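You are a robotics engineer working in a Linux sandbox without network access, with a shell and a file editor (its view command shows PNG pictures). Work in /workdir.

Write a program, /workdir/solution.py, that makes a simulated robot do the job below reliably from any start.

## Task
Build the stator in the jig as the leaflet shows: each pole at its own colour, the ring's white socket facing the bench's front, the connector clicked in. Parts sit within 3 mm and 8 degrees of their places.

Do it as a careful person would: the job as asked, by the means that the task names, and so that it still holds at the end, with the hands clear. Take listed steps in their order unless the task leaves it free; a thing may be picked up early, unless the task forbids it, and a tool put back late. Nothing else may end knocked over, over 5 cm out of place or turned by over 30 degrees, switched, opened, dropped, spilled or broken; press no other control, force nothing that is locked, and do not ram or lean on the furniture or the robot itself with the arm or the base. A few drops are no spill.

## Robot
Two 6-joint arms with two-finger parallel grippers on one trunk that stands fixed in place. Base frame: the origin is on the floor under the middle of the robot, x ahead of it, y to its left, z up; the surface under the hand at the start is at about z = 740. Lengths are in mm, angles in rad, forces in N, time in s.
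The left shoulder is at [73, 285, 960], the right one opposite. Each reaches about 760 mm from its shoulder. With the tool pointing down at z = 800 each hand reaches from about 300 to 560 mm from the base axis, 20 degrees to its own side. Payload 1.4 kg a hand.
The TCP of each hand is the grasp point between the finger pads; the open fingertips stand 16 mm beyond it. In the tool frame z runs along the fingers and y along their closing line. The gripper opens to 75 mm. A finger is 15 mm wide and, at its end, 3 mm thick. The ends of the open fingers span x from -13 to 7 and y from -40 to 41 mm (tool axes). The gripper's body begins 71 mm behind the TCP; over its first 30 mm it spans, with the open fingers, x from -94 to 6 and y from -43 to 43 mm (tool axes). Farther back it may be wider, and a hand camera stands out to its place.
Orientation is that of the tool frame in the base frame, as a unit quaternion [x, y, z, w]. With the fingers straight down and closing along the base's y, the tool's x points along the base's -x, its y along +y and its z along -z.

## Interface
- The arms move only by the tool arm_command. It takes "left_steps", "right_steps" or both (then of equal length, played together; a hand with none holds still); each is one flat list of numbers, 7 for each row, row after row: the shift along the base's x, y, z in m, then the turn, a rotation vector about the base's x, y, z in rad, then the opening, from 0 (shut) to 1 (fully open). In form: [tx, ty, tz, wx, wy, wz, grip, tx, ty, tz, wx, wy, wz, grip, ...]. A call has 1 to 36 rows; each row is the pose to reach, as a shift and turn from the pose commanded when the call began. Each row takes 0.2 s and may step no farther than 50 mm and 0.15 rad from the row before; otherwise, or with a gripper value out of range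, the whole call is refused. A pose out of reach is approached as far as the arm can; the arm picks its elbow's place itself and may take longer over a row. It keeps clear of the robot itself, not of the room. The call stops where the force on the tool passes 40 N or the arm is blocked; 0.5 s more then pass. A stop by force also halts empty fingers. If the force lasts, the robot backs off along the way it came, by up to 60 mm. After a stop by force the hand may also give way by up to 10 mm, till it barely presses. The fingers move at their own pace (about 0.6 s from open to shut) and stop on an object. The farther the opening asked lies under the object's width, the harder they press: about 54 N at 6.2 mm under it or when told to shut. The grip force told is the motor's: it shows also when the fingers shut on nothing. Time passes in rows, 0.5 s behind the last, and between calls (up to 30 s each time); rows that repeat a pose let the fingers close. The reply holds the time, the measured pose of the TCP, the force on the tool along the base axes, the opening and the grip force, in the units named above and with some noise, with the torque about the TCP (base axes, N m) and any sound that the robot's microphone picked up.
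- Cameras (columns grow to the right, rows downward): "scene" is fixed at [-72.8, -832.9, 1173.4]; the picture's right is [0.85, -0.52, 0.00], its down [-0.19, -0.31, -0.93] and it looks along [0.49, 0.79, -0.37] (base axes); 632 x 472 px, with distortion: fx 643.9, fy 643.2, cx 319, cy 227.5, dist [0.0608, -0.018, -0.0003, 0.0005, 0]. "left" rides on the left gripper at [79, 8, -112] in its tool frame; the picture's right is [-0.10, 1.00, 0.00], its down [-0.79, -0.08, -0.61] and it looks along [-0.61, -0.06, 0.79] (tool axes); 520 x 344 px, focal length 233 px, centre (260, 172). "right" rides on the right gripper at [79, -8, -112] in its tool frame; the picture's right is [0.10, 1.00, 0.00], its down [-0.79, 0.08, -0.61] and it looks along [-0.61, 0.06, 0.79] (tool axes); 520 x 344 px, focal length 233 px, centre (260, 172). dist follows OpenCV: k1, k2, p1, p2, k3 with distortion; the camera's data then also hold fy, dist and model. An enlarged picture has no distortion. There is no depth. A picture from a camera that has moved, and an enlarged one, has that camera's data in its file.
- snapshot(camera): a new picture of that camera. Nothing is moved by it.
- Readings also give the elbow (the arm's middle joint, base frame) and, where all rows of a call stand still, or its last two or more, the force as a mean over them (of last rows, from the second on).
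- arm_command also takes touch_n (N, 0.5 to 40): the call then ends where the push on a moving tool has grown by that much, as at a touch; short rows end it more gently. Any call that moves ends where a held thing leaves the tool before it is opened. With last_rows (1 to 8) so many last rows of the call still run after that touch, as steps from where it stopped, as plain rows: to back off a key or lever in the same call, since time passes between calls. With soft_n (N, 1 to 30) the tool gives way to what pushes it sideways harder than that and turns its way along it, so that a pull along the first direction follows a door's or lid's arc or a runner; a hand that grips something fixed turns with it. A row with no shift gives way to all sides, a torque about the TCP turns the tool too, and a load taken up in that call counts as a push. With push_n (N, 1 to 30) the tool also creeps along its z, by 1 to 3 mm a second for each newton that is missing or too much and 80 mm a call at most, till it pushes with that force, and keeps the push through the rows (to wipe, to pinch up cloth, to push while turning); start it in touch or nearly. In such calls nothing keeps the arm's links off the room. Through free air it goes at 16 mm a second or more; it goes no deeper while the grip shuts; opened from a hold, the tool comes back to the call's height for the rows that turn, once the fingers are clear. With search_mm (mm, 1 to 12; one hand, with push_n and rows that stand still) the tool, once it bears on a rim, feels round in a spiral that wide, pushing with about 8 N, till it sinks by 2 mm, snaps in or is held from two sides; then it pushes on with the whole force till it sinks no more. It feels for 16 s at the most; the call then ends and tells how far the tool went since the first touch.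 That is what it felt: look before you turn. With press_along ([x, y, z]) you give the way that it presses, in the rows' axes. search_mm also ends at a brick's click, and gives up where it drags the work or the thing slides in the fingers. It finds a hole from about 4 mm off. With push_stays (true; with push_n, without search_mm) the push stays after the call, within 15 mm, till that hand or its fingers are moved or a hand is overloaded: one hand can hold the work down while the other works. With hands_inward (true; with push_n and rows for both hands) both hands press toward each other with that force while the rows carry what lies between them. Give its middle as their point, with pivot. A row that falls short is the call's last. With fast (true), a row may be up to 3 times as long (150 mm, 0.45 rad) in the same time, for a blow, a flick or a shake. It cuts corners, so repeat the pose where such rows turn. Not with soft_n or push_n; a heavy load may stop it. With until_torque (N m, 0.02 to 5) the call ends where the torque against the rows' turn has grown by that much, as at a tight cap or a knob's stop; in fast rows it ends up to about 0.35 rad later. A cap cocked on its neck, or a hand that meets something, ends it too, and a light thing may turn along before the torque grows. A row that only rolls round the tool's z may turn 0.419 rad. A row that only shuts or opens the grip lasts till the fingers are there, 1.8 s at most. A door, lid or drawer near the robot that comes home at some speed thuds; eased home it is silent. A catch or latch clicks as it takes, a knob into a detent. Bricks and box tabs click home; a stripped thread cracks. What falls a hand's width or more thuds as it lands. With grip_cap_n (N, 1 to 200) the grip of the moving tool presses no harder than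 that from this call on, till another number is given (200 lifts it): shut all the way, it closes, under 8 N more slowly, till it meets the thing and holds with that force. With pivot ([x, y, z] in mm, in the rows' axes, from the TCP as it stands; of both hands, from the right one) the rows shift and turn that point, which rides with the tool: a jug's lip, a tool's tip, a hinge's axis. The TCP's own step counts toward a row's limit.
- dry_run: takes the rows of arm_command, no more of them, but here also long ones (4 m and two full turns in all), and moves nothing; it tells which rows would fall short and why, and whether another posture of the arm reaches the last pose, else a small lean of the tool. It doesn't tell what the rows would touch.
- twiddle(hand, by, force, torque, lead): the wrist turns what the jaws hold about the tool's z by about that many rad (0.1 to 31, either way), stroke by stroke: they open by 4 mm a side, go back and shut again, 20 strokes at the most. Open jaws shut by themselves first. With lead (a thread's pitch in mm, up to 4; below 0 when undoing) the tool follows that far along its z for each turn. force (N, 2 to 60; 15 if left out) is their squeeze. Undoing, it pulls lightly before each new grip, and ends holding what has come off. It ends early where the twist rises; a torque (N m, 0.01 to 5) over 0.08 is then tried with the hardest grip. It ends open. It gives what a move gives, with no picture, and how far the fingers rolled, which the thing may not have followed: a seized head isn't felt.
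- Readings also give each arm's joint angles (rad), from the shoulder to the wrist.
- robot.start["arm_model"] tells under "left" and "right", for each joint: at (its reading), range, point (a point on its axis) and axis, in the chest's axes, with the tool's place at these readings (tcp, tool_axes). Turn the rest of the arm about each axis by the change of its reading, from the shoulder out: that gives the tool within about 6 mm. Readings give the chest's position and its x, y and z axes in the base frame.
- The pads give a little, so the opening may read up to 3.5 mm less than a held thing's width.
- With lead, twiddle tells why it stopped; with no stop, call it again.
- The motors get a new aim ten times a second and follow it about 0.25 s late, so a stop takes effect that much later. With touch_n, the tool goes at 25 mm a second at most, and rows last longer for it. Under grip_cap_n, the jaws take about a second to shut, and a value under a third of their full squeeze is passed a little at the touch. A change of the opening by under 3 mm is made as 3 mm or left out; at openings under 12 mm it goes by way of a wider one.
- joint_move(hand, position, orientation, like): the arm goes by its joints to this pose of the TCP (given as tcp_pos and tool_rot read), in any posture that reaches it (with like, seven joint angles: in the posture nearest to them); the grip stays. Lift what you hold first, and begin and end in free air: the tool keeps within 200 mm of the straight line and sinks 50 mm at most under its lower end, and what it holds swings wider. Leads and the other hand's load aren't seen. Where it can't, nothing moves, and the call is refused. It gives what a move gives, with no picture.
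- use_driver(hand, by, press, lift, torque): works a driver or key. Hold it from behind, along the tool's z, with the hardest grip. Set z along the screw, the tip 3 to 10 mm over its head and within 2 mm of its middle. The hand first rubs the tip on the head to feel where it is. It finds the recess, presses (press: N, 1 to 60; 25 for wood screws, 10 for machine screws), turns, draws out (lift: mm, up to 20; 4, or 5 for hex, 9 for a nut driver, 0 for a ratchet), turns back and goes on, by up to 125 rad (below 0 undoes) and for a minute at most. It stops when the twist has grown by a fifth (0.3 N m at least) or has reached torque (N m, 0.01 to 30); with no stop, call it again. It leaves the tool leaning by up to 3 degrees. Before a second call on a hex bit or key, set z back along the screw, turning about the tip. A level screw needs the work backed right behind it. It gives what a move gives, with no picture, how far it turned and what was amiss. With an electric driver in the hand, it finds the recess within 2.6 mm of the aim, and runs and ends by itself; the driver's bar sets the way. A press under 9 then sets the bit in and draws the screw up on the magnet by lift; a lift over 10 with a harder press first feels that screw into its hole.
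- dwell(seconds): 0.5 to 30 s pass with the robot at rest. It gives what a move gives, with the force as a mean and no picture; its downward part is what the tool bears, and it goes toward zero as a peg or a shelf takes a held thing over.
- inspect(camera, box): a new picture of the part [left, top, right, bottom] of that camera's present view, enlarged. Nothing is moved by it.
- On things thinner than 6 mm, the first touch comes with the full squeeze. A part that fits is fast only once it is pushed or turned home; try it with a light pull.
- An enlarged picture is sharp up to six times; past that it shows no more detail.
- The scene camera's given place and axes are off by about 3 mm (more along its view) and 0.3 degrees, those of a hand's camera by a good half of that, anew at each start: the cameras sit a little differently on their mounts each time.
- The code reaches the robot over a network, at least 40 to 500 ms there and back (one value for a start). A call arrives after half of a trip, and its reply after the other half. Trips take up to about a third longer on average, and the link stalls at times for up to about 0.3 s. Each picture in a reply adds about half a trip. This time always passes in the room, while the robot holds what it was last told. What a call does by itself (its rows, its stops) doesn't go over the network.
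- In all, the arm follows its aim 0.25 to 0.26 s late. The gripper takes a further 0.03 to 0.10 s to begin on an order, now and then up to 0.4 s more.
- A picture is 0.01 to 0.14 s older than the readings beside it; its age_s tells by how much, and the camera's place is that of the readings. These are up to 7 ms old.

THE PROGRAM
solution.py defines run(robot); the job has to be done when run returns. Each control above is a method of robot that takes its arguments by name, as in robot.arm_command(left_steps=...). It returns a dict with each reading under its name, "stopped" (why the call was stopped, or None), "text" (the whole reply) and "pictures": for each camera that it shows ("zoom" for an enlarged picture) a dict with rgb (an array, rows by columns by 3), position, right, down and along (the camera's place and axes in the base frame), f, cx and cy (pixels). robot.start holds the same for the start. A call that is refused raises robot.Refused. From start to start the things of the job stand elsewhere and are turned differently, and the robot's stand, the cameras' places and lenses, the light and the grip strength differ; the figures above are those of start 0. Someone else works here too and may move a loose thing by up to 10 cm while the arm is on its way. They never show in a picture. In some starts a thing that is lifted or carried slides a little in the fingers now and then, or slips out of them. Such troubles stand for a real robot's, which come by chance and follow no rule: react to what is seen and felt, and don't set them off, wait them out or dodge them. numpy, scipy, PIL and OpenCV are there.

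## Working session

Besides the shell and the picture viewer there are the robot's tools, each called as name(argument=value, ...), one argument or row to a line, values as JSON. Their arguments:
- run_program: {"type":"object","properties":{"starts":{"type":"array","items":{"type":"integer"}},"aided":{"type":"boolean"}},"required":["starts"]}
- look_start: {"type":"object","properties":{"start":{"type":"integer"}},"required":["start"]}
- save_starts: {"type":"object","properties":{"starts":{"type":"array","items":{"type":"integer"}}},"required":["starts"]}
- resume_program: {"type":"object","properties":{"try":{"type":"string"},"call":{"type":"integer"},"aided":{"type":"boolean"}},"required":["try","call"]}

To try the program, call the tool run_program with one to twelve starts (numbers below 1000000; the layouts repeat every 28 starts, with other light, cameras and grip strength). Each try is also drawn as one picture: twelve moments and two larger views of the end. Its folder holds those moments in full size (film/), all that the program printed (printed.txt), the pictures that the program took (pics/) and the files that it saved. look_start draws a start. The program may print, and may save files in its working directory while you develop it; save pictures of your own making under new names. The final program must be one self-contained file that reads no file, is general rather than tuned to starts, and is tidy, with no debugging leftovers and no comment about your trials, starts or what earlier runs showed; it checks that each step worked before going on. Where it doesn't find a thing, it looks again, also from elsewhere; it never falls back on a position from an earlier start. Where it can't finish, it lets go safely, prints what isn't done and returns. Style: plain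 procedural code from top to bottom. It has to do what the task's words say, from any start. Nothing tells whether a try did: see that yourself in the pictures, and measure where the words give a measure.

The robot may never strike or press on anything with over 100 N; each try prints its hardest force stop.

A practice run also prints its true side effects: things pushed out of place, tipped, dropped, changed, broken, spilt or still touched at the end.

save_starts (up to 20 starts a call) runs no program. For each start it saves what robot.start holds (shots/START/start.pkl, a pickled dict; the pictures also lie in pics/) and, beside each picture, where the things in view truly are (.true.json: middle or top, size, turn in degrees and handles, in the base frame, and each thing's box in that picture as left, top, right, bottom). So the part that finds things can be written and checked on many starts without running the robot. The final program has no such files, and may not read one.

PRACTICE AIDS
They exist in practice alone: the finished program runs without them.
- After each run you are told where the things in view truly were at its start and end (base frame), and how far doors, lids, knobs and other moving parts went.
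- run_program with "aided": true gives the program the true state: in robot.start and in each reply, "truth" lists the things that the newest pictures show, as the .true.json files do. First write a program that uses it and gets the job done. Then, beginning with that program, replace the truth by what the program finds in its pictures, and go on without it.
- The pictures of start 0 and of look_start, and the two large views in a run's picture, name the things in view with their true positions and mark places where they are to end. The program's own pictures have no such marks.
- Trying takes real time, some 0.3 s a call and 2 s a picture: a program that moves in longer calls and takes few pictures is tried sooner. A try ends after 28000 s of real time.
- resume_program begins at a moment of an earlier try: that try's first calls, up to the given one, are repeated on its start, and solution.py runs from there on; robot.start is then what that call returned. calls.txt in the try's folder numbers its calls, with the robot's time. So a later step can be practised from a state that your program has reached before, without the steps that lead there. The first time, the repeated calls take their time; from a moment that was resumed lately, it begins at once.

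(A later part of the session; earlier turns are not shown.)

```bash
cd /workdir && cat src/3_pictures.py src/4_motion.py
```

```text
# ---------------------------------------------------------------- pictures

def ramp(x, a, b):
    return np.clip((x - a) / (b - a), 0, 1)


def make_view(picture, gain, T):
    """A colour-balanced picture, a map of each paint in it, and its camera."""
    rgb = cv2.GaussianBlur(picture['rgb'].astype(np.float32) * np.float32(gain), (0, 0), 0.7)
    hue, _, value = cv2.split(cv2.cvtColor(rgb, cv2.COLOR_RGB2HSV))
    hue = np.where(hue > 300, hue - 360, hue)
    r, g, b = cv2.split(rgb)
    tint = (value - np.minimum(np.minimum(r, g), b)) / (value + 8)
    vivid = ramp(tint, 0.3, 0.48)
    green = ramp((g - r) / (g + 8), 0.06, 0.16) * ramp((g - b) / (g + 8), -0.1, 0.02)
    maps = [vivid * ramp(hue, 15, 9) * ramp(hue, -30, -15),
            vivid * ramp(hue, 27, 34) * ramp(hue, 75, 58),
            vivid * ramp(hue, 190, 208) * ramp(hue, 260, 240),
            vivid * ramp(hue, 6, 12) * ramp(hue, 35, 28),
            (1 - vivid) * (1 - green) * ramp(r, 85, 170),
            (1 - vivid) * np.maximum((1 - green) * ramp(g, 150, 95), ramp(g, 80, 45)),
            np.zeros_like(r),
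            np.zeros_like(r),
            (1 - vivid) * green * ramp(g, 45, 80)]
    return {'rgb': rgb, 'maps': np.array(maps, np.float32), 'T': T, 'f': picture['f'],
            'centre': np.array([picture['cx'], picture['cy']]) - 0.5, 'size': np.array(rgb.shape[1::-1])}


def project(view, points):
    p = apply(inv(view['T']), points)
    depth = np.maximum(p[..., 2], 1.0)
    return view['centre'] + view['f'] * p[..., :2] / depth[..., None], depth


def on_level(view, pixels, z):
    """Where the rays through these pixels meet the height z."""
    xy = (np.asarray(pixels, float) - view['centre']) / view['f']
    ray = np.concatenate([xy, np.ones_like(xy[..., :1])], -1) @ view['T'][:3, :3].T
    return view['T'][:3, 3] + ray * (z - view['T'][2, 3]) / np.minimum(ray[..., 2:], -1e-3)


def cast(view, mesh, pixels):
    """The nearest face of the mesh at each pixel (-1 for none) and its depth."""
    uv, depth = project(view, mesh['faces'])
    u, v = uv[:, 1] - uv[:, 0], uv[:, 2] - uv[:, 0]
    keep = np.flatnonzero((u[:, 0] * v[:, 1] - u[:, 1] * v[:, 0] < -1e-2) & (depth.min(1) > 5)
                          & (uv.max(1) >= pixels.min(0)).all(1) & (uv.min(1) <= pixels.max(0)).all(1))
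    face, near = np.full(len(pixels), -1), np.zeros(len(pixels))
    if len(keep):
        low, high = uv[keep].min(1), uv[keep].max(1)
        x, y = pixels[:, :1], pixels[:, 1:]
        i, k = np.nonzero((x >= low[:, 0]) & (x <= high[:, 0]) & (y >= low[:, 1]) & (y <= high[:, 1]))
        solve = np.linalg.inv(np.concatenate([uv[keep], np.ones((len(keep), 3, 1))], 2))
        share = np.einsum('ni,nij->nj', np.c_[pixels[i], np.ones(len(i))], solve[k])
        inside = (share > -1e-6).all(1)
        i, k = i[inside], keep[k[inside]]
        nearness = (share[inside] / depth[k]).sum(1)
        order = np.argsort(nearness)
        face[i[order]], near[i[order]] = k[order], nearness[order]
    return face, 1 / np.maximum(near, 1e-6)


def outline(view, mesh, T, others=(), count=400):
    """Points on the edges of the mesh at pose T that the view should show, with the paint on either side."""
    edges = mesh['edges']
    facing = np.einsum('nij,nj->ni', edges[:, 2:], apply(inv(T), view['T'][:3, 3]) - edges[:, 0]) > 0
    sharp = np.einsum('ni,ni->n', edges[:, 2], edges[:, 3]) < 0.85
    index = np.flatnonzero((facing[:, 0] != facing[:, 1]) | (facing[:, 0] & (sharp | mesh['seams'])))
    ends = project(view, apply(T, edges[index, :2]))[0]
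    span = ends[:, 1] - ends[:, 0]
    length = np.linalg.norm(span, axis=1) * ((ends.max(1) > 0) & (ends.min(1) < view['size'])).all(1) + 1e-9
    total = np.cumsum(length)
    at = np.arange(0.5, total[-1], max(total[-1] / (3 * count), 2.0))
    k = np.searchsorted(total, at)
    part = 1 - (total[k] - at) / length[k]
    points = edges[index[k], 0] + part[:, None] * (edges[index[k], 1] - edges[index[k], 0])
    across = span[k, ::-1] * [1, -1] / length[k, None]
    uv, depth = project(view, apply(T, points))
    found = {'points': points, 'across': across, 'paints': np.zeros((len(k), 2), int)}
    if not len(k):
        return found
    scene = joined([moved(mesh, T), *others])
    face, hit = (a.reshape(4, -1) for a in
                 cast(view, scene, np.concatenate([uv + s * across for s in (-2.6, -0.4, 0.4, 2.6)])))
    own = (face >= 0) & (face < len(mesh['faces']))
    paint = np.where(face >= 0, scene['paints'][face], BENCH)
    normal = scene['normals'][face]
    bend = np.einsum('kni,kni->kn', normal[:-1], normal[1:])
    slack = 0.4 + 2 * depth / view['f']
    seen = ((own & (np.abs(hit - depth) < slack))[1:3].any(0) & (hit[1:3] > depth - 4 * slack).all(0)
            & (own | (hit > depth - slack)).all(0) & ((uv > 3) & (uv < view['size'] - 4)).all(1))
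    steady = (paint[0] == paint[1]) & (paint[2] == paint[3])
    crease = (bend[1] < 0.85) & (bend[0] > 0.9) & (bend[2] > 0.9) & (paint[1] != DARK) & (paint[1] != PLAIN)
    found['paints'] = np.where(own, paint, np.where(paint == BENCH, BENCH, PLAIN))[1:3].T
    found['paints'][(paint[1] == paint[2]) & (paint[1] != METAL)] = PLAIN
    keep = np.flatnonzero(seen & steady & ((paint[1] != paint[2]) | crease))
    keep = keep[np.linspace(0, len(keep) - 1, min(len(keep), count)).astype(int)]
    return {key: value[keep] for key, value in found.items()}


def trace(view, line, T, reach):
    """Looks across each outline point for its edge in the picture; gives the pixels and how clear each is."""
    uv = project(view, apply(T, line['points']))[0]
    steps = np.arange(-reach - 4, reach + 5)
    x, y = (np.float32(uv[:, i, None] + line['across'][:, i, None] * steps) for i in (0, 1))
    rows = np.arange(len(uv))
    colour = cv2.remap(view['rgb'], x, y, cv2.INTER_LINEAR, borderMode=cv2.BORDER_REPLICATE)
    slope = np.linalg.norm(np.gradient(colour, axis=1), axis=2)
    maps = np.array([cv2.remap(m, x, y, cv2.INTER_LINEAR, borderMode=cv2.BORDER_REPLICATE) for m in view['maps']])
    maps[BENCH] *= 0.4
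    side = maps[line['paints'][:, 0], rows] - maps[line['paints'][:, 1], rows]
    change = (side[:, 1:-7] + side[:, 2:-6] - side[:, 6:-2] - side[:, 7:-1]) / 2
    agree = np.where((line['paints'] >= PLAIN).all(1)[:, None], 0.6, ramp(change, 0.05, 0.6))
    before, here, after = slope[:, 3:-5], slope[:, 4:-4], slope[:, 5:-3]
    clear = agree * ramp(here, 2, 4) * here / (here + 8) * ((here >= before) & (here > after))
    best = np.argmax(clear * (1 - 0.4 * (steps[4:-4] / reach) ** 2), 1)
    a, b, c = before[rows, best], here[rows, best], after[rows, best]
    way = steps[4:-4][best] + np.clip(0.5 * (a - c) / np.minimum(a - 2 * b + c, -1e-6), -0.5, 0.5)
    return uv + way[:, None] * line['across'], clear[rows, best]


def fit(views, mesh, T, doubt, others=(), reaches=(8, 4, 2), prior=None, count=400):
    """Draws the mesh's edges onto those in the views. doubt is the spread (mm, rad) of the prior pose.
    Gives the pose and the share of its outline that the pictures bear out."""
    prior = T if prior is None else prior
    stiff = np.diag(1 / np.array(doubt, float) ** 2)
    for reach in reaches:
        lines = [(v, outline(v, mesh, T, others, count)) for v in views]
        traces = [(v, line, *trace(v, line, T, reach)) for v, line in lines if len(line['points']) > 10]
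        if not traces:
            return T, 0.0
        for spread in (reach, reach / 2, reach / 4, reach / 4):
            H, g, good = stiff.copy(), stiff @ offset(prior, T), []
            for view, line, pixels, clear in traces:
                points = apply(T, line['points'])
                uv, depth = project(view, points)
                n = line['across']
                miss = np.einsum('ni,ni->n', pixels - uv, n)
                pull = np.c_[view['f'] * n, -np.einsum('ni,ni->n', uv - view['centre'], n)] / depth[:, None]
                pull = pull @ view['T'][:3, :3].T
                J = np.c_[pull, np.cross(points - T[:3, 3], pull)]
                weight = clear / (1 + (miss / spread) ** 2) ** 2 * 0.5
                H += J.T @ (J * weight[:, None])
                g += J.T @ (miss * weight)
                good.append((clear > 0.15) & (np.abs(miss) < 1.2))
            T = nudged(T, np.linalg.solve(H, g))
    return T, float(np.concatenate(good).mean())


def coarse_maps(view, grain, pad):
    """The paint maps, and maps of the edges that run each of four ways, shrunk by the grain and padded."""
    if (grain, pad) not in view:
        dy, dx = np.gradient(view['rgb'], axis=(0, 1))
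        slopes = np.array([np.linalg.norm(dx * np.cos(a) + dy * np.sin(a), axis=2) for a in np.arange(4) * np.pi / 4])
        slopes = np.maximum(slopes - slopes[[2, 3, 0, 1]] - 1, 0)
        edges = [cv2.dilate(np.float32(slope / (slope + 4)), np.ones((3, 3))) for slope in slopes]
        small = [cv2.resize(m, None, fx=1 / grain, fy=1 / grain, interpolation=cv2.INTER_AREA)
                 for m in (*view['maps'][:BENCH], 0.4 * view['maps'][BENCH], *edges)]
        view[grain, pad] = np.split(np.pad(small, ((0, 0), (pad, pad), (pad, pad)), 'edge'), [BENCH + 1])
    return view[grain, pad]


def slide(view, mesh, T, radius, others=(), level=True):
    """Shifts the mesh by up to radius (mm) to where its outline best matches the view; gives the pose and a score."""
    line = outline(view, mesh, T, others, 150)
    usable = (line['paints'] < PLAIN).any(1) | (line['paints'] == METAL).any(1)
    if usable.sum() < 10:
        return T, 0.0
    points, across, paints = apply(T, line['points'][usable]), line['across'][usable], line['paints'][usable]
    uv, depth = project(view, points)
    grain = int(np.clip(view['f'] / depth.mean() * 0.6, 1, 4))
    r = int(radius * view['f'] / depth.mean() / grain) + 1
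    maps, edges = coarse_maps(view, grain, r + 4)
    score = np.zeros((2 * r + 1, 2 * r + 1), np.float32)
    for at, way, (a, b) in zip((uv + 0.5) / grain + 3.5, across, paints):
        for sign in (0,) if METAL in (a, b) else (1, -1):
            x, y = np.rint(at - sign * 1.3 * way).astype(int)
            window = np.s_[y:y + 2 * r + 1, x:x + 2 * r + 1]
            if sign:
                score += sign * (maps[a][window] - maps[b][window])
            else:
                score += edges[round(np.arctan2(way[1], way[0]) * 4 / np.pi) % 4][window]
    y, x = np.unravel_index(np.argmax(score), score.shape)
    centre = points.mean(0)
    at, depth = project(view, centre)
    way = np.array([x - r, y - r]) * grain
    if level:
        step = on_level(view, at + way, centre[2]) - centre
    else:
        step = view['T'][:3, :2] @ way * depth / view['f']
    return pose(T[:3, :3], T[:3, 3] + step), float(score[y, x] / len(uv))


def best_fit(view, mesh, guesses, search, doubt, others, level=True):
    """The best pose of the mesh within search mm of any of the guesses, and how well it fits."""
    slid = sorted(((*slide(view, mesh, guess, search, others, level), guess) for guess in guesses), key=lambda s: -s[1])
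    reaches = (7, 5, 3, 2) if search > 6 else (4, 2)
    fits = [fit([view], mesh, T, doubt, others, reaches, guess) for T, score, guess in slid[:3] if score > 0.1]
    return max(fits, key=lambda found: found[1], default=(guesses[0], 0.0))
# ---------------------------------------------------------------- moving a soft arm

# For each joint (rad): how far its aim must lead to keep it sliding; how far a tap of one row must reach, up and
# down, before it moves at all; the share of the rest that it then follows; and how much that varies.
DRAG = np.array([9, 26, 13, 13, 12, 11]) / 1000
KICK = np.array([[18, 35, 22, 17, 18, 15], [18, 46, 22, 17, 18, 15]]) / 1000
GIVE = np.array([1.0, 0.8, 1.05, 0.58, 0.62, 0.57])
SCATTER = np.array([1.3, 2.2, 2.5, 1.4, 1.2, 1.2]) / 1000
JOINT_SETS = np.array(list(itertools.product((0, 1), repeat=6)))[1:]
FULL_GAP = 75.0


def camera_pose(picture):
    axes = np.array([picture['right'], picture['down'], picture['along']]).T
    return pose(Rot.from_matrix(axes).as_matrix(), picture['position'])


def new_arm(robot, hand):
    """bias is what the joints (6) and the shoulder's place (3) truly differ by from their readings."""
    arm = {'robot': robot, 'hand': hand, 'opening': FULL_GAP, 'load': None, 'bias': np.zeros(9),
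           'kick': KICK.copy(), 'gain': np.ones(3), 'fingertips': {}, 'set': False}
    take_reading(arm, robot.start)
    picture = robot.inspect(camera=hand, box=[0, 0, 260, 172])['pictures']['zoom']
    arm['mount'] = inv(tool_pose(arm)) @ camera_pose(picture)
    hold_here(arm)
    return arm


def tool_pose(arm, q=None):
    return shift(*arm['bias'][6:]) @ forward(arm['hand'], (arm['q'] if q is None else q) + arm['bias'][:6])


def joints_for(arm, T):
    return inverse(arm['hand'], shift(*-arm['bias'][6:]) @ T) - arm['bias'][:6]


def within_reach(q, margin=0.0):
    return bool((q > LIMITS[0] + 0.05 + margin).all() and (q < LIMITS[1] - 0.05 - margin).all()
                and q[2] > STRAIGHT_ELBOW + 0.12 + 3 * margin)


def carry_load(arm):
    if arm['load']:
        arm['load']['T'] = tool_pose(arm) @ arm['load']['in hand']


def take_reading(arm, reply):
    hand = arm['hand']
    arm['angles'], arm['gap'] = reply[hand + '_joint angles'], reply[hand + '_finger_gap']
    q = np.array(arm['angles'])[[0, 1, 3, 4, 5, 6]] - [0, 0, 0, 0, np.pi / 2, 0]
    arm['q'] = q * ([-1, 1, 1, 1, -1, -1] if hand == 'left' else 1)
    carry_load(arm)


def hold_here(arm):
    """Aims the joints at where they stand. Rows count from the aim, which the readings don't tell."""
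    robot, T = arm['robot'], forward(arm['hand'], arm['q'])
    arm['aim'] = arm['q']
    with contextlib.suppress(robot.Refused):
        take_reading(arm, robot.joint_move(hand=arm['hand'], position=T[:3, 3].tolist(), like=arm['angles'],
                                           orientation=Rot.from_matrix(T[:3, :3]).as_quat().tolist()))


def play(arm, aims, **options):
    """Aims the joints at these angles, one row each (more where a step would be too long)."""
    hand, rows = arm['hand'], [arm['aim']]
    for q in aims:
        step = offset(forward(hand, q), forward(hand, rows[-1]))
        count = int(max(np.linalg.norm(step[:3]) / 46, np.linalg.norm(step[3:]) / 0.14)) + 1
        rows += list(np.linspace(rows[-1], q, count + 1)[1:])
    for first in range(1, len(rows), 36):
        origin, chunk = forward(hand, arm['aim']), rows[first:first + 36]
        steps = [[*(offset(forward(hand, q), origin) / [1000, 1000, 1000, 1, 1, 1]), arm['opening'] / FULL_GAP]
                 for q in chunk]
        reply = arm['robot'].arm_command(**{hand + '_steps': np.ravel(steps).tolist()}, **options)
        take_reading(arm, reply)
        arm['aim'] = chunk[-1]
        if reply['stopped']:
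            hold_here(arm)
            break
    return reply


def follow(arm, path):
    """Leads the joints along a path, each far enough ahead to overcome its friction. Tells whether it got through."""
    lead, aims = np.zeros(6), []
    for before, q in zip([arm['q'], *path], path):
        lead = np.clip(lead + (q - before) / 0.004, -1, 1)
        aims.append(q + lead * DRAG)
    return not play(arm, aims + [aims[-1], path[-1]])['stopped']


def eased(rows):
    """Shares of a way, one for each row, slow at both ends."""
    return (1 - np.cos(np.linspace(0, np.pi, int(rows) + 4)[1:])) / 2


def straight_path(arm, A, B, pace=8.0):
    step = offset(B, A)
    rows = max(np.linalg.norm(step[:3]) / pace, np.linalg.norm(step[3:]) / 0.05)
    return [joints_for(arm, nudged(A, step * share)) for share in eased(rows)]


def joint_path(arm, a, b):
    step = offset(tool_pose(arm, b), tool_pose(arm, a))
    rows = max(np.linalg.norm(step[:3]) / 26, np.linalg.norm(step[3:]) / 0.09, np.abs(b - a).max() / 0.09)
    return [a + (b - a) * share for share in eased(rows)]


def glide(arm, T, pace=8.0):
    """Moves the tool straight to a pose, as far as that is within reach."""
    path = [q for q in straight_path(arm, tool_pose(arm), T, pace) if within_reach(q)]
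    return bool(path) and follow(arm, path)


def set_opening(arm, gap, **options):
    rows = 3 + int(abs(gap - arm['gap']) / 25) + 3 * bool(options)
    arm['opening'] = min(gap, FULL_GAP)
    play(arm, [arm['q']] * rows, **options)


def gauge(goal, slack):
    """The matrix that gives a step in units of the slack, which is given along the goal's own axes."""
    return np.kron(np.eye(2), goal[:3, :3].T) / np.reshape(slack, (-1, 1))


def near(T, goal, slack):
    return np.abs(gauge(goal, slack) @ offset(goal, T)).max() < 1


def levers(arm, T):
    """How each joint would shift and turn a frame at T that rides with the tool."""
    return jacobian(arm['hand'], arm['q'] + arm['bias'][:6], inv(tool_pose(arm)) @ T)


def tap(arm, now, goal, scale):
    """Brings a frame that rides with the tool toward a goal, by one tap on as few joints as will do."""
    miss, effect = scale @ offset(goal, now), scale @ levers(arm, now)
    weight = (effect ** 2).sum(0)
    choices = []
    for used in JOINT_SETS:
        A = effect * used
        step = np.linalg.solve(A.T @ A + np.diag(weight * 0.015), A.T @ miss)
        choices.append((((miss - A @ step) ** 2).sum() + weight @ (0.015 * step ** 2 + used * SCATTER ** 2), step))
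    step = min(choices, key=lambda choice: choice[0])[1]
    step = step / max(1, (np.abs(step) / [0.015, 0.02, 0.035, 0.035, 0.035, 0.05]).max())
    way, sign, q = ((step < 0).astype(int), np.arange(6)), np.sign(step), arm['q']
    play(arm, [q, q + sign * arm['kick'][way] + step / GIVE, q + step, q + step])
    short = sign * (q + step - arm['q']) / GIVE
    arm['kick'][way] += np.clip(0.3 * short, -0.0025, 0.0025) / (1 + np.abs(step) / 0.02)
    arm['kick'] = np.clip(arm['kick'], 0.5 * KICK, 1.6 * KICK)
```

```bash
cd /workdir && cat src/5_looking.py src/6_finding.py src/7_planning.py
```

```text
# ---------------------------------------------------------------- looking with a hand camera

PICTURE = np.array([520, 344])
FOCAL = 233.1
BENCH_COLOUR = np.array([105.0, 135.0, 117.0])
BIAS_DOUBT = np.array([0.01, 0.01, 0.01, 0.025, 0.02, 0.025, 2.5, 2.5, 1.0])


def whole_view(arm):
    """A whole picture; the bench in it sets the camera's colour balance."""
    picture = arm['robot'].snapshot(camera=arm['hand'])['pictures'][arm['hand']]
    pixels = picture['rgb'][:PICTURE[1] // 2].reshape(-1, 3).astype(float)
    green = pixels[(pixels[:, 1] > 1.1 * pixels[:, 0]) & (pixels[:, 1] > 0.95 * pixels[:, 2]) & (pixels[:, 1] > 50)]
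    if len(green) > len(pixels) / 3:
        arm['gain'] = BENCH_COLOUR / np.median(green, 0)
    return make_view(picture, arm['gain'], tool_pose(arm) @ arm['mount'])


def close_view(arm, point, radius):
    """An enlarged picture of all within this radius of the point."""
    camera = tool_pose(arm) @ arm['mount']
    at, depth = project({'T': camera, 'f': FOCAL, 'centre': PICTURE / 2}, point)
    half = np.clip(radius * FOCAL / depth / PICTURE[1], 1 / 12, 1 / 2.2) * PICTURE
    at = np.clip(at, half, PICTURE - half)
    picture = arm['robot'].inspect(camera=arm['hand'], box=np.r_[at - half, at + half].tolist())['pictures']['zoom']
    return make_view(picture, arm['gain'], camera)


def middle(thing):
    return apply(thing['T'], UP * KINDS[thing['kind']]['height'] / 2)


def view_of(arm, thing, margin):
    kind = KINDS[thing['kind']]
    return close_view(arm, middle(thing), np.hypot(kind['radius'], kind['height'] / 2) + margin)


def hiders(cell, arm, thing):
    """The meshes of the fingers and of all that stands near the thing."""
    near = [other for other in cell['things'] if other is not thing
            and apart(other['T'], thing['T']) < KINDS[other['kind']]['radius'] + KINDS[thing['kind']]['radius'] + 45]
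    return [moved(finger_mesh(arm['gap']), tool_pose(arm))] + [moved(KINDS[t['kind']]['mesh'], t['T']) for t in near]


def measure(cell, arm, thing, guesses, search, doubt, level=True):
    """The thing's pose in a new picture, looked for within search mm of the guesses, and how well it fits."""
    return best_fit(view_of(arm, thing, search + 3), KINDS[thing['kind']]['mesh'], guesses, search, doubt,
                    hiders(cell, arm, thing), level)


def correct_bias(arm, seen, known):
    """Changes the arm's bias as little as will make its camera see something where it is known to be."""
    rider = inv(tool_pose(arm)) @ seen
    for _ in range(2):
        seen = tool_pose(arm) @ rider
        effect = np.c_[levers(arm, seen), np.eye(6)[:, :3]]
        spread = effect * BIAS_DOUBT ** 2
        noise = np.diag([0.02] * 3 + [0.0003] * 3) ** 2
        arm['bias'] += spread.T @ np.linalg.solve(spread @ effect.T + noise, offset(known, seen))
    carry_load(arm)


def sight_jig(cell, arm):
    """Corrects the arm's bias by where its camera sees the jig. Tells whether it did see it."""
    jig = cell['jig']
    for search, heights, enough in ((5, [0], 0.7), (24, [-7, -3.5, 0, 3.5, 7], 0.5)):
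        T, quality = measure(cell, arm, jig, [shift(z=z) @ jig['T'] for z in heights], search,
                             [search] * 3 + [search / 600] * 3)
        if quality > enough:
            correct_bias(arm, T, jig['T'])
            return True
    return False


def sight_thing(cell, arm, thing, search):
    """Updates the pose of a thing that rests somewhere. Tells whether it is there."""
    heights = [0] if search < 8 else [-3, 0, 3]
    T, quality = measure(cell, arm, thing, [shift(z=z) @ thing['T'] for z in heights], search,
                         [search] * 2 + [min(search, 5)] + [search / 500] * 2 + [search / 60])
    if quality > 0.5:
        thing['T'] = T
    return quality > 0.5


def sight_load(cell, arm):
    """Updates how the held thing sits in the fingers, where it may have slid or swung. Tells whether it is there."""
    thing, pads = arm['load'], tool_pose(arm) @ shift(z=12)
    for search, swings, enough in ((2.5, [0], 0.65), (9, np.arange(-0.6, 0.7, 0.12), 0.45)):
        guesses = [pads @ pose(ry(swing)) @ inv(pads) @ thing['T'] for swing in swings]
        T, quality = measure(cell, arm, thing, guesses, search, [search / 2] * 3 + [search / 60] * 3, level=False)
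        if quality > enough:
            thing['in hand'] = inv(tool_pose(arm)) @ T
            carry_load(arm)
            return True
    return False


def fingertip_ray(arm, side):
    """The way from the camera to the corner of an open finger in the tool's axes, if only bench is behind it."""
    tool = tool_pose(arm)
    corner = apply(tool, (6, side * FULL_GAP / 2, 16))
    view = close_view(arm, corner, 10)
    u, v = project(view, corner)[0].astype(int)
    rgb, bench = view['rgb'][v - 75:v + 75, u - 75:u + 75], view['maps'][BENCH, v - 75:v + 75, u - 75:u + 75]
    y, x = np.nonzero(rgb[..., 1] < (np.median(rgb[:10, :, 1]) + 35) / 2)
    if bench[:10].mean() < 0.8 or not 200 < len(x) < 11000:
        return None
    lead = -y - 0.9 * side * x
    best = lead >= lead.max() - 1
    x, y = x[best].mean(), y[best].mean()
    if y < 12 or bench[:int(y) - 9].min() < 0.1:
        return None
    ray = arm['mount'][:3, :3] @ np.r_[([u - 75 + x, v - 75 + y] - view['centre']) / view['f'], 1]
    return ray / np.hypot(ray[0], ray[2])


def seat_camera(arm, rays):
    """Sets the camera's place on the hand from the rays to both fingertips, whose distance is known."""
    distance = (FULL_GAP + 0.3) / (rays[1][1] - rays[-1][1])
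    arm['mount'][:3, 3] = (6, 0, 16) - distance * (rays[1] + rays[-1]) / 2


# ---------------------------------------------------------------- finding things on the bench

GRID = np.stack(np.meshgrid(np.arange(100, 800, 2.0), np.arange(-640, 640, 2.0), indexing='ij'), -1)
# How each kind looks from above: a height, and there rings of (paint, inner radius, outer radius, weight).
LOOKS = {'jig': (20, [(LIGHT, 29, 36, 0.7), (LIGHT, 0, 11, 0.3), (LIGHT, 39, 48, -1), (BENCH, 0, 48, -1)]),
         **{name: (24, [(k, 0, 6, 1), (k, 12, 16, -1)]) for k, name in enumerate(POLES)},
         'shell': (23, [(LIGHT, 28, 31, 2), (LIGHT, 21, 25, -1), (LIGHT, 34, 38, -1), (LIGHT, 0, 20, -2)]),
         'ring': (12, [(ORANGE, 18, 26, 1.3), (DARK, 14, 27, 0.6), (DARK, 34, 39, -0.6), (BENCH, 15, 26, -0.5)]),
         'can': (33, [(LIGHT, 0, 15, 1), (DARK, 0, 15, 0.6), (LIGHT, 22, 27, -1), (DARK, 22, 27, -0.6)]),
         'connector': (12, [(ORANGE, 0, 6, 1), (ORANGE, 15, 20, -1), (DARK, 0, 20, -0.7)])}


def from_above(arm, view, height):
    """The paint maps laid onto the grid, as if all in them were this high; last, a map of what is in sight."""
    hand = np.zeros(view['maps'][0].shape, np.float32)
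    for face in project(view, apply(tool_pose(arm), finger_mesh(arm['gap'])['faces']))[0]:
        cv2.fillConvexPoly(hand, face.astype(np.int32), 1)
    hand[235:] = 1
    free = 1 - cv2.dilate(hand, np.ones((13, 13)))
    uv, depth = project(view, np.dstack([GRID, np.full(GRID.shape[:2], BENCH_Z + height)]))
    uv = np.where(depth[..., None] < 430, uv, -9).astype(np.float32)
    return [cv2.remap(image, uv[..., 0], uv[..., 1], cv2.INTER_LINEAR) for image in [*view['maps'] * free, free]]


def ring_mean(image, inner, outer):
    steps = np.arange(-(outer // 2) - 1, outer // 2 + 2) * 2
    r = np.hypot(*np.meshgrid(steps, steps))
    kernel = ramp(r, inner - 1, inner + 1) * ramp(r, outer + 1, outer - 1)
    return cv2.filter2D(image, -1, kernel / kernel.sum())


def likely_places(arm, view, kind):
    """Points where the view may show a thing of this kind, the likeliest first."""
    height, rings = LOOKS[kind]
    *maps, seen = from_above(arm, view, height)
    radius = KINDS[kind]['radius']
    score = sum(weight * ring_mean(maps[paint], inner, outer) for paint, inner, outer, weight in rings)
    around = ring_mean(maps[BENCH], radius + 8, radius + 18) / (ring_mean(seen, radius + 8, radius + 18) + 0.01)
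    score *= ramp(around, 0.2, 0.45) * ramp(ring_mean(seen, 0, radius), 0.8, 1)
    peaks = np.argwhere((score == cv2.dilate(score, np.ones((13, 13)))) & (score > 0.25))
    peaks = sorted(map(tuple, peaks), key=lambda at: -score[at])
    return [np.r_[GRID[at], BENCH_Z + height] for at in peaks]


def resting(kind, rest, place, yaw):
    """The pose of a thing whose middle is over this place on the bench."""
    R = rz(yaw) @ Rot.align_vectors([UP], [rest['up']])[0].as_matrix()
    bottom = (KINDS[kind]['mesh']['faces'] @ R[2]).min()
    return pose(R, np.r_[place[:2] - R[:2, 2] * KINDS[kind]['height'] / 2, BENCH_Z + rest['raised'] - bottom])


def identify_jig(cell, arm, place):
    """Looks closely for the jig near the place, whose distance is in doubt; gives its pose, or None."""
    view, known = close_view(arm, place, 80), cell['jig']
    yaws = np.arctan2(known['T'][1, 0], known['T'][0, 0]) + np.array([-0.1, 0, 0.1]) if known else np.arange(0, 6.28, 0.14)
    guesses = [shift(*(place - view['T'][:3, 3]) * farther) @ resting('jig', RESTS['jig'][0], place, yaw)
               for yaw in yaws for farther in (-0.12, -0.06, 0, 0.06, 0.12)]
    T, quality = best_fit(view, KINDS['jig']['mesh'], guesses, 14, [10, 10, 10, 0.05, 0.05, 0.1],
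                          hiders(cell, arm, known or {'kind': 'jig', 'T': shift(*place)}))
    return T if quality > 0.55 else None


def identify(cell, arm, kind, place):
    """Looks closely for a part of this kind near the place, resting in any way; gives it, or None."""
    view = close_view(arm, place, KINDS[kind]['radius'] + 22)
    others, found = hiders(cell, arm, {'kind': kind, 'T': shift(*place)}), []
    for rest in RESTS[kind]:
        turns = 1 if kind in ('shell', 'can') and rest['up'] is UP else 20 if kind == 'ring' else 14
        guesses = [resting(kind, rest, place, yaw) for yaw in np.arange(turns) * 2 * np.pi / turns]
        found.append(best_fit(view, KINDS[kind]['mesh'], guesses, 14, [10, 10, 3, 0.03, 0.03, 0.3], others))
        if found[-1][1] > 0.7 and kind != 'connector':
            break
    T, quality = max(found, key=lambda one: one[1])
    return {'kind': kind, 'T': T, 'seat': None} if quality > 0.55 else None


def of_kind(cell, kind):
    return [thing for thing in cell['things'] if thing['kind'] == kind]


def covered(cell, view, point):
    """Whether a known thing shows at this point of the view."""
    ray = point - view['T'][:3, 3]
    for thing in cell['things']:
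        kind = KINDS[thing['kind']]
        axis = apply(thing['T'], np.outer([0.15, 0.5, 0.9], UP * kind['height'])) - view['T'][:3, 3]
        if np.linalg.norm(np.cross(axis, ray), axis=1).min() < (kind['radius'] + 5) * np.linalg.norm(ray):
            return True
    return False


def missing(cell):
    return [kind for kind in KINDS if len(of_kind(cell, kind)) < KINDS[kind]['count']]


def find_missing(cell, arm, view):
    """Adds to the known things those missing ones that the view shows."""
    for kind in missing(cell):
        misses = 0
        for place in likely_places(arm, view, kind):
            if misses < 2 and kind in missing(cell) and not covered(cell, view, place):
                thing = identify(cell, arm, kind, place)
                if thing and not any(near(thing['T'], other['T'], [20] * 3 + [0.3] * 3) for other in of_kind(cell, kind)):
                    cell['things'].append(thing)
                else:
                    misses += 1


# ---------------------------------------------------------------- keeping clear and choosing grasps

STAND_X, STAND_Y, STAND_TOP = 172, 450, 865
LEAFLET_SLOPE = 1.9
PARKED = {'left': np.array([0.7, -0.2, 1.9, 1.3, 0, 0]), 'right': np.array([-0.7, -0.2, 1.9, 1.3, 0, 0])}
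# Points (x, z) on the outline of a finger, and points on the gripper's body and on its camera, in the tool's frame.
FINGER_RIM = np.array([(6, 16), (0, 16), (-6.5, 16), (6, 6), (6, -6), (6, -20), (6, -38), (6, -55), (-15, 7), (-24, -2),
                       (-33, -11), (-43, -20), (-53, -28), (-63, -34), (-74, -40), (-86, -44)])
HAND_BODY = np.array([*itertools.product((-94, -70, -44, -20, 6), range(-50, 51, 20), (-71, -100)),
                      *itertools.product((62, 80, 98), (-24, 0, 24), (-100, -118, -136))])
PAD = np.array([(x, 0, z) for z in np.arange(16, -10, -0.5) for x in np.arange(6, z - 23, -0.5)])


def map_ground(cell):
    """Heights to keep above. Whatever isn't bare bench or a known part may be the leaflet, which leans back."""
    strange = cv2.morphologyEx(np.uint8(cell['bare'] < 0.5), cv2.MORPH_OPEN, np.ones((3, 3)))
    for thing in cell['things']:
        strange[np.linalg.norm(GRID - middle(thing)[:2], axis=2) < KINDS[thing['kind']]['radius'] + 18] = 0
    depth = 2 * cv2.distanceTransform(cv2.dilate(strange, np.ones((5, 5))), cv2.DIST_L2, 3)
    cell['ground'] = BENCH_Z + np.minimum(LEAFLET_SLOPE * depth, 270) * (GRID[..., 0] > 400)
    on_jig = np.abs((GRID - cell['jig']['T'][:2, 3]) @ cell['jig']['T'][:2, :2]).max(2) < 53
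    cell['ground'][on_jig] = cell['jig']['T'][2, 3] + 9
    cell['ground'][(GRID[..., 0] < STAND_X) & (np.abs(GRID[..., 1]) < STAND_Y)] = STAND_TOP


def posts(cell, without):
    """Upright cylinders (x, y, radius, top) round all parts but one."""
    found = [(0, 0, 0, 0)]
    for thing in cell['things']:
        kind, T = KINDS[thing['kind']], thing['T']
        if thing is without or thing is cell['jig']:
            continue
        if thing['seat'] is not None:
            found.append((*T[:2, 3], kind['radius'], T[2, 3] + kind['height'] - 1))
            if thing['kind'] == 'ring':
                found.append((*(T @ SOCKET)[:2, 3], 10, T[2, 3] + 17))
        elif T[2, 2] > 0.9:
            found.append((*T[:2, 3], kind['radius'] + 6, BENCH_Z + kind['height'] + 7))
        else:
            found.append((*middle(thing)[:2], kind['height'] / 2 + 9, BENCH_Z + 2 * kind['radius'] + 4))
    return np.array(found, float)


def headroom(cell, points, obstacles):
    """How far the points stay above the ground and the obstacles."""
    at = np.clip((points[:, :2] - GRID[0, 0]) // 2, 0, np.array(GRID.shape[:2]) - 1).astype(int)
    over = np.linalg.norm(points[:, None, :2] - obstacles[:, :2], axis=2) < obstacles[:, 2]
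    return (points[:, 2] - np.maximum(cell['ground'][at[:, 0], at[:, 1]], (over * obstacles[:, 3]).max(1))).min()


def hand_points(gap):
    x, z = FINGER_RIM.T
    outside = gap / 2 + np.interp(z, FINGER[:, 0], FINGER[:, 2])
    return np.vstack([np.c_[x, side * y, z] for side in (1, -1) for y in (outside, np.full(len(z), gap / 2))]
                     + [HAND_BODY])


def travel(cell, arm, T):
    """Takes the hand and its load to a pose: up as far as needed, across, and down."""
    here, points, obstacles = tool_pose(arm), hand_points(arm['opening']), posts(cell, arm['load']) + [0, 0, 10, 0]
    if arm['load']:
        points = np.vstack([points, apply(arm['load']['in hand'], KINDS[arm['load']['kind']]['mesh']['faces'][::5, 0])])
    for level in np.arange(0, 160, 10) + min(here[2, 3], T[2, 3]):
        a, b = (shift(z=max(level - X[2, 3], 0)) @ X for X in (here, T))
        across = joint_path(arm, joints_for(arm, a), joints_for(arm, b))
        if all(headroom(cell, apply(tool_pose(arm, q), points), obstacles) > 13 for q in across):
            break
    up, down = (straight_path(arm, A, B, 14) if abs(A[2, 3] - B[2, 3]) > 1 else [] for A, B in ((here, a), (b, T)))
    return follow(arm, np.clip(up + across + down, LIMITS[0] + 0.05, LIMITS[1] - 0.05))


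def park(cell, arm):
    if np.abs(arm['q'] - PARKED[arm['hand']]).max() > 0.1:
        travel(cell, arm, tool_pose(arm, PARKED[arm['hand']]))


def take_turn(cell, arm):
    """Gets the other arm out of this one's way."""
    for other in cell['arms']:
        if other is not arm:
            park(cell, other)


def rest_of(thing):
    return max(RESTS[thing['kind']], key=lambda rest: thing['T'][2, :3] @ rest['up'])


def grasps(rest):
    """Ways to take a thing that rests so: the poses of the tool and of the gripped spot, in the thing's frame."""
    if 'grasps' not in rest:
        rest['grasps'] = []
        for axis, side, lean in itertools.product(rest['axes'], (1, -1), range(-50, 36, 5)):
            y = side * np.array(axis) / np.linalg.norm(axis)
            x = np.cross(rest['up'], y) / np.linalg.norm(np.cross(rest['up'], y))
            spot = pose(np.array([x, y, np.cross(x, y)]).T, rest['point'])
            pad = PAD @ ry(np.radians(lean)).T
            tip = pad[:, 2].max()
            centre = pad[pad[:, 2] > tip - min(rest['depth'], 7), 0].mean()
            tool = spot @ pose(ry(np.radians(lean)), (-centre, 0, rest['depth'] - tip))
            gap = min(rest['width'] + 14, FULL_GAP)
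            rest['grasps'].append({'tool': tool, 'spot': spot, 'width': rest['width'], 'depth': rest['depth'],
                                   'gap': gap, 'open': apply(tool, hand_points(gap)),
                                   'ajar': apply(tool, hand_points(rest['width'] + 7))})
    return rest['grasps']


def effort(cell, arm, T, grasp, fingers, obstacles):
    """How awkward this grasp is on a thing at pose T; infinite if it can't be done."""
    tool = T @ grasp['tool']
    q = joints_for(arm, tool)
    if not within_reach(q, 0.1) or not within_reach(joints_for(arm, shift(z=35) @ tool), 0.06):
        return np.inf
    if headroom(cell, apply(T, grasp[fingers]), obstacles) < 0:
        return np.inf
    return (np.arccos(min(-tool[2, 2], 1)) / 0.5) ** 2 + (0.8 / (q[2] - STRAIGHT_ELBOW)) ** 4 + (q[5] / 2.4) ** 4


def efforts(cell, T, rest, fingers, obstacles):
    """The effort for each arm (rows) and each grasp (columns)."""
    return np.array([[effort(cell, arm, T, grasp, fingers, obstacles) for grasp in grasps(rest)]
                     for arm in cell['arms']])


def as_it_rests(thing):
    """The thing's pose, set level on the bench."""
    rest = rest_of(thing)
    R = thing['T'][:3, :3] @ resting(thing['kind'], rest, np.zeros(2), 0)[:3, :3].T
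    return resting(thing['kind'], rest, middle(thing), np.arctan2(R[1, 0], R[0, 0]))


def easiest(cell, thing, goals, extra=0.0):
    """The easiest way to take the thing to one of these poses in one go; extra is an added effort for each."""
    rest, obstacles = rest_of(thing), posts(cell, thing)
    total = efforts(cell, as_it_rests(thing), rest, 'open', obstacles) + np.reshape(extra, (-1, 1, 1)) + [
        efforts(cell, goal, rest, 'ajar', obstacles) for goal in goals]
    goal, arm, grasp = np.unravel_index(np.argmin(total), total.shape)
    return {'effort': total.min(), 'thing': thing, 'arm': cell['arms'][arm], 'grasp': grasps(rest)[grasp],
            'goal': goals[goal]}


def free_places(cell, thing, count):
    """Places on the bench with room for the thing, near it and the jig but spread out."""
    room = 2 * cv2.distanceTransform(np.uint8(cv2.blur(cell['bare'], (3, 3)) > 0.4), cv2.DIST_L2, 3)
    for x, y, radius, _ in [*posts(cell, thing), (*cell['jig']['T'][:2, 3], 60, 0)]:
        room = np.minimum(room, np.linalg.norm(GRID - (x, y), axis=2) - radius)
    room -= KINDS[thing['kind']]['radius']
    way = sum(np.linalg.norm(GRID - place[:2], axis=2) for place in (middle(thing), middle(cell['jig']), (330, 0)))
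    score = np.where((room > 22) & (GRID[..., 0] > 260), 4 * np.minimum(room, 50) - way, -np.inf)
    places = []
    for _ in range(count):
        places.append(GRID[np.unravel_index(np.argmax(score), score.shape)])
        score[np.linalg.norm(GRID - places[-1], axis=2) < 55] -= 1000
    return places


def by_way_of_bench(cell, thing, seats):
    """The easiest way to set the thing down so that a second grasp can take it to one of the seats."""
    kind, obstacles = thing['kind'], posts(cell, thing)
    rest = RESTS[kind][kind == 'connector']
    yaws = np.radians(range(0, 360, 120 if kind in ('shell', 'ring') else 30))
    stops = [resting(kind, rest, place, yaw) for place in free_places(cell, thing, 9) for yaw in yaws]
    seating = np.min([efforts(cell, seat, rest, 'ajar', obstacles) for seat in seats], 0)
    onward = [min((efforts(cell, stop, rest, 'open', obstacles) + seating).min(), 100) for stop in stops]
    return easiest(cell, thing, stops, np.add(onward, [apart(stop, thing['T']) / 200 for stop in stops]))


def plan_move(cell, things, seats):
    """The next move for one of these like things: into a seat if there is an easy way, else to the bench."""
    ready = [thing for thing in things if thing['kind'] == 'connector' or rest_of(thing)['up'] is UP]
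    plans = [dict(easiest(cell, thing, seats), seat=True) for thing in ready]
    if min([plan['effort'] for plan in plans], default=np.inf) > 3:
        for plan in [by_way_of_bench(cell, thing, seats) for thing in things]:
            plans.append(dict(plan, seat=False, effort=plan['effort'] + 2))
    return min(plans, key=lambda plan: plan['effort'])
```

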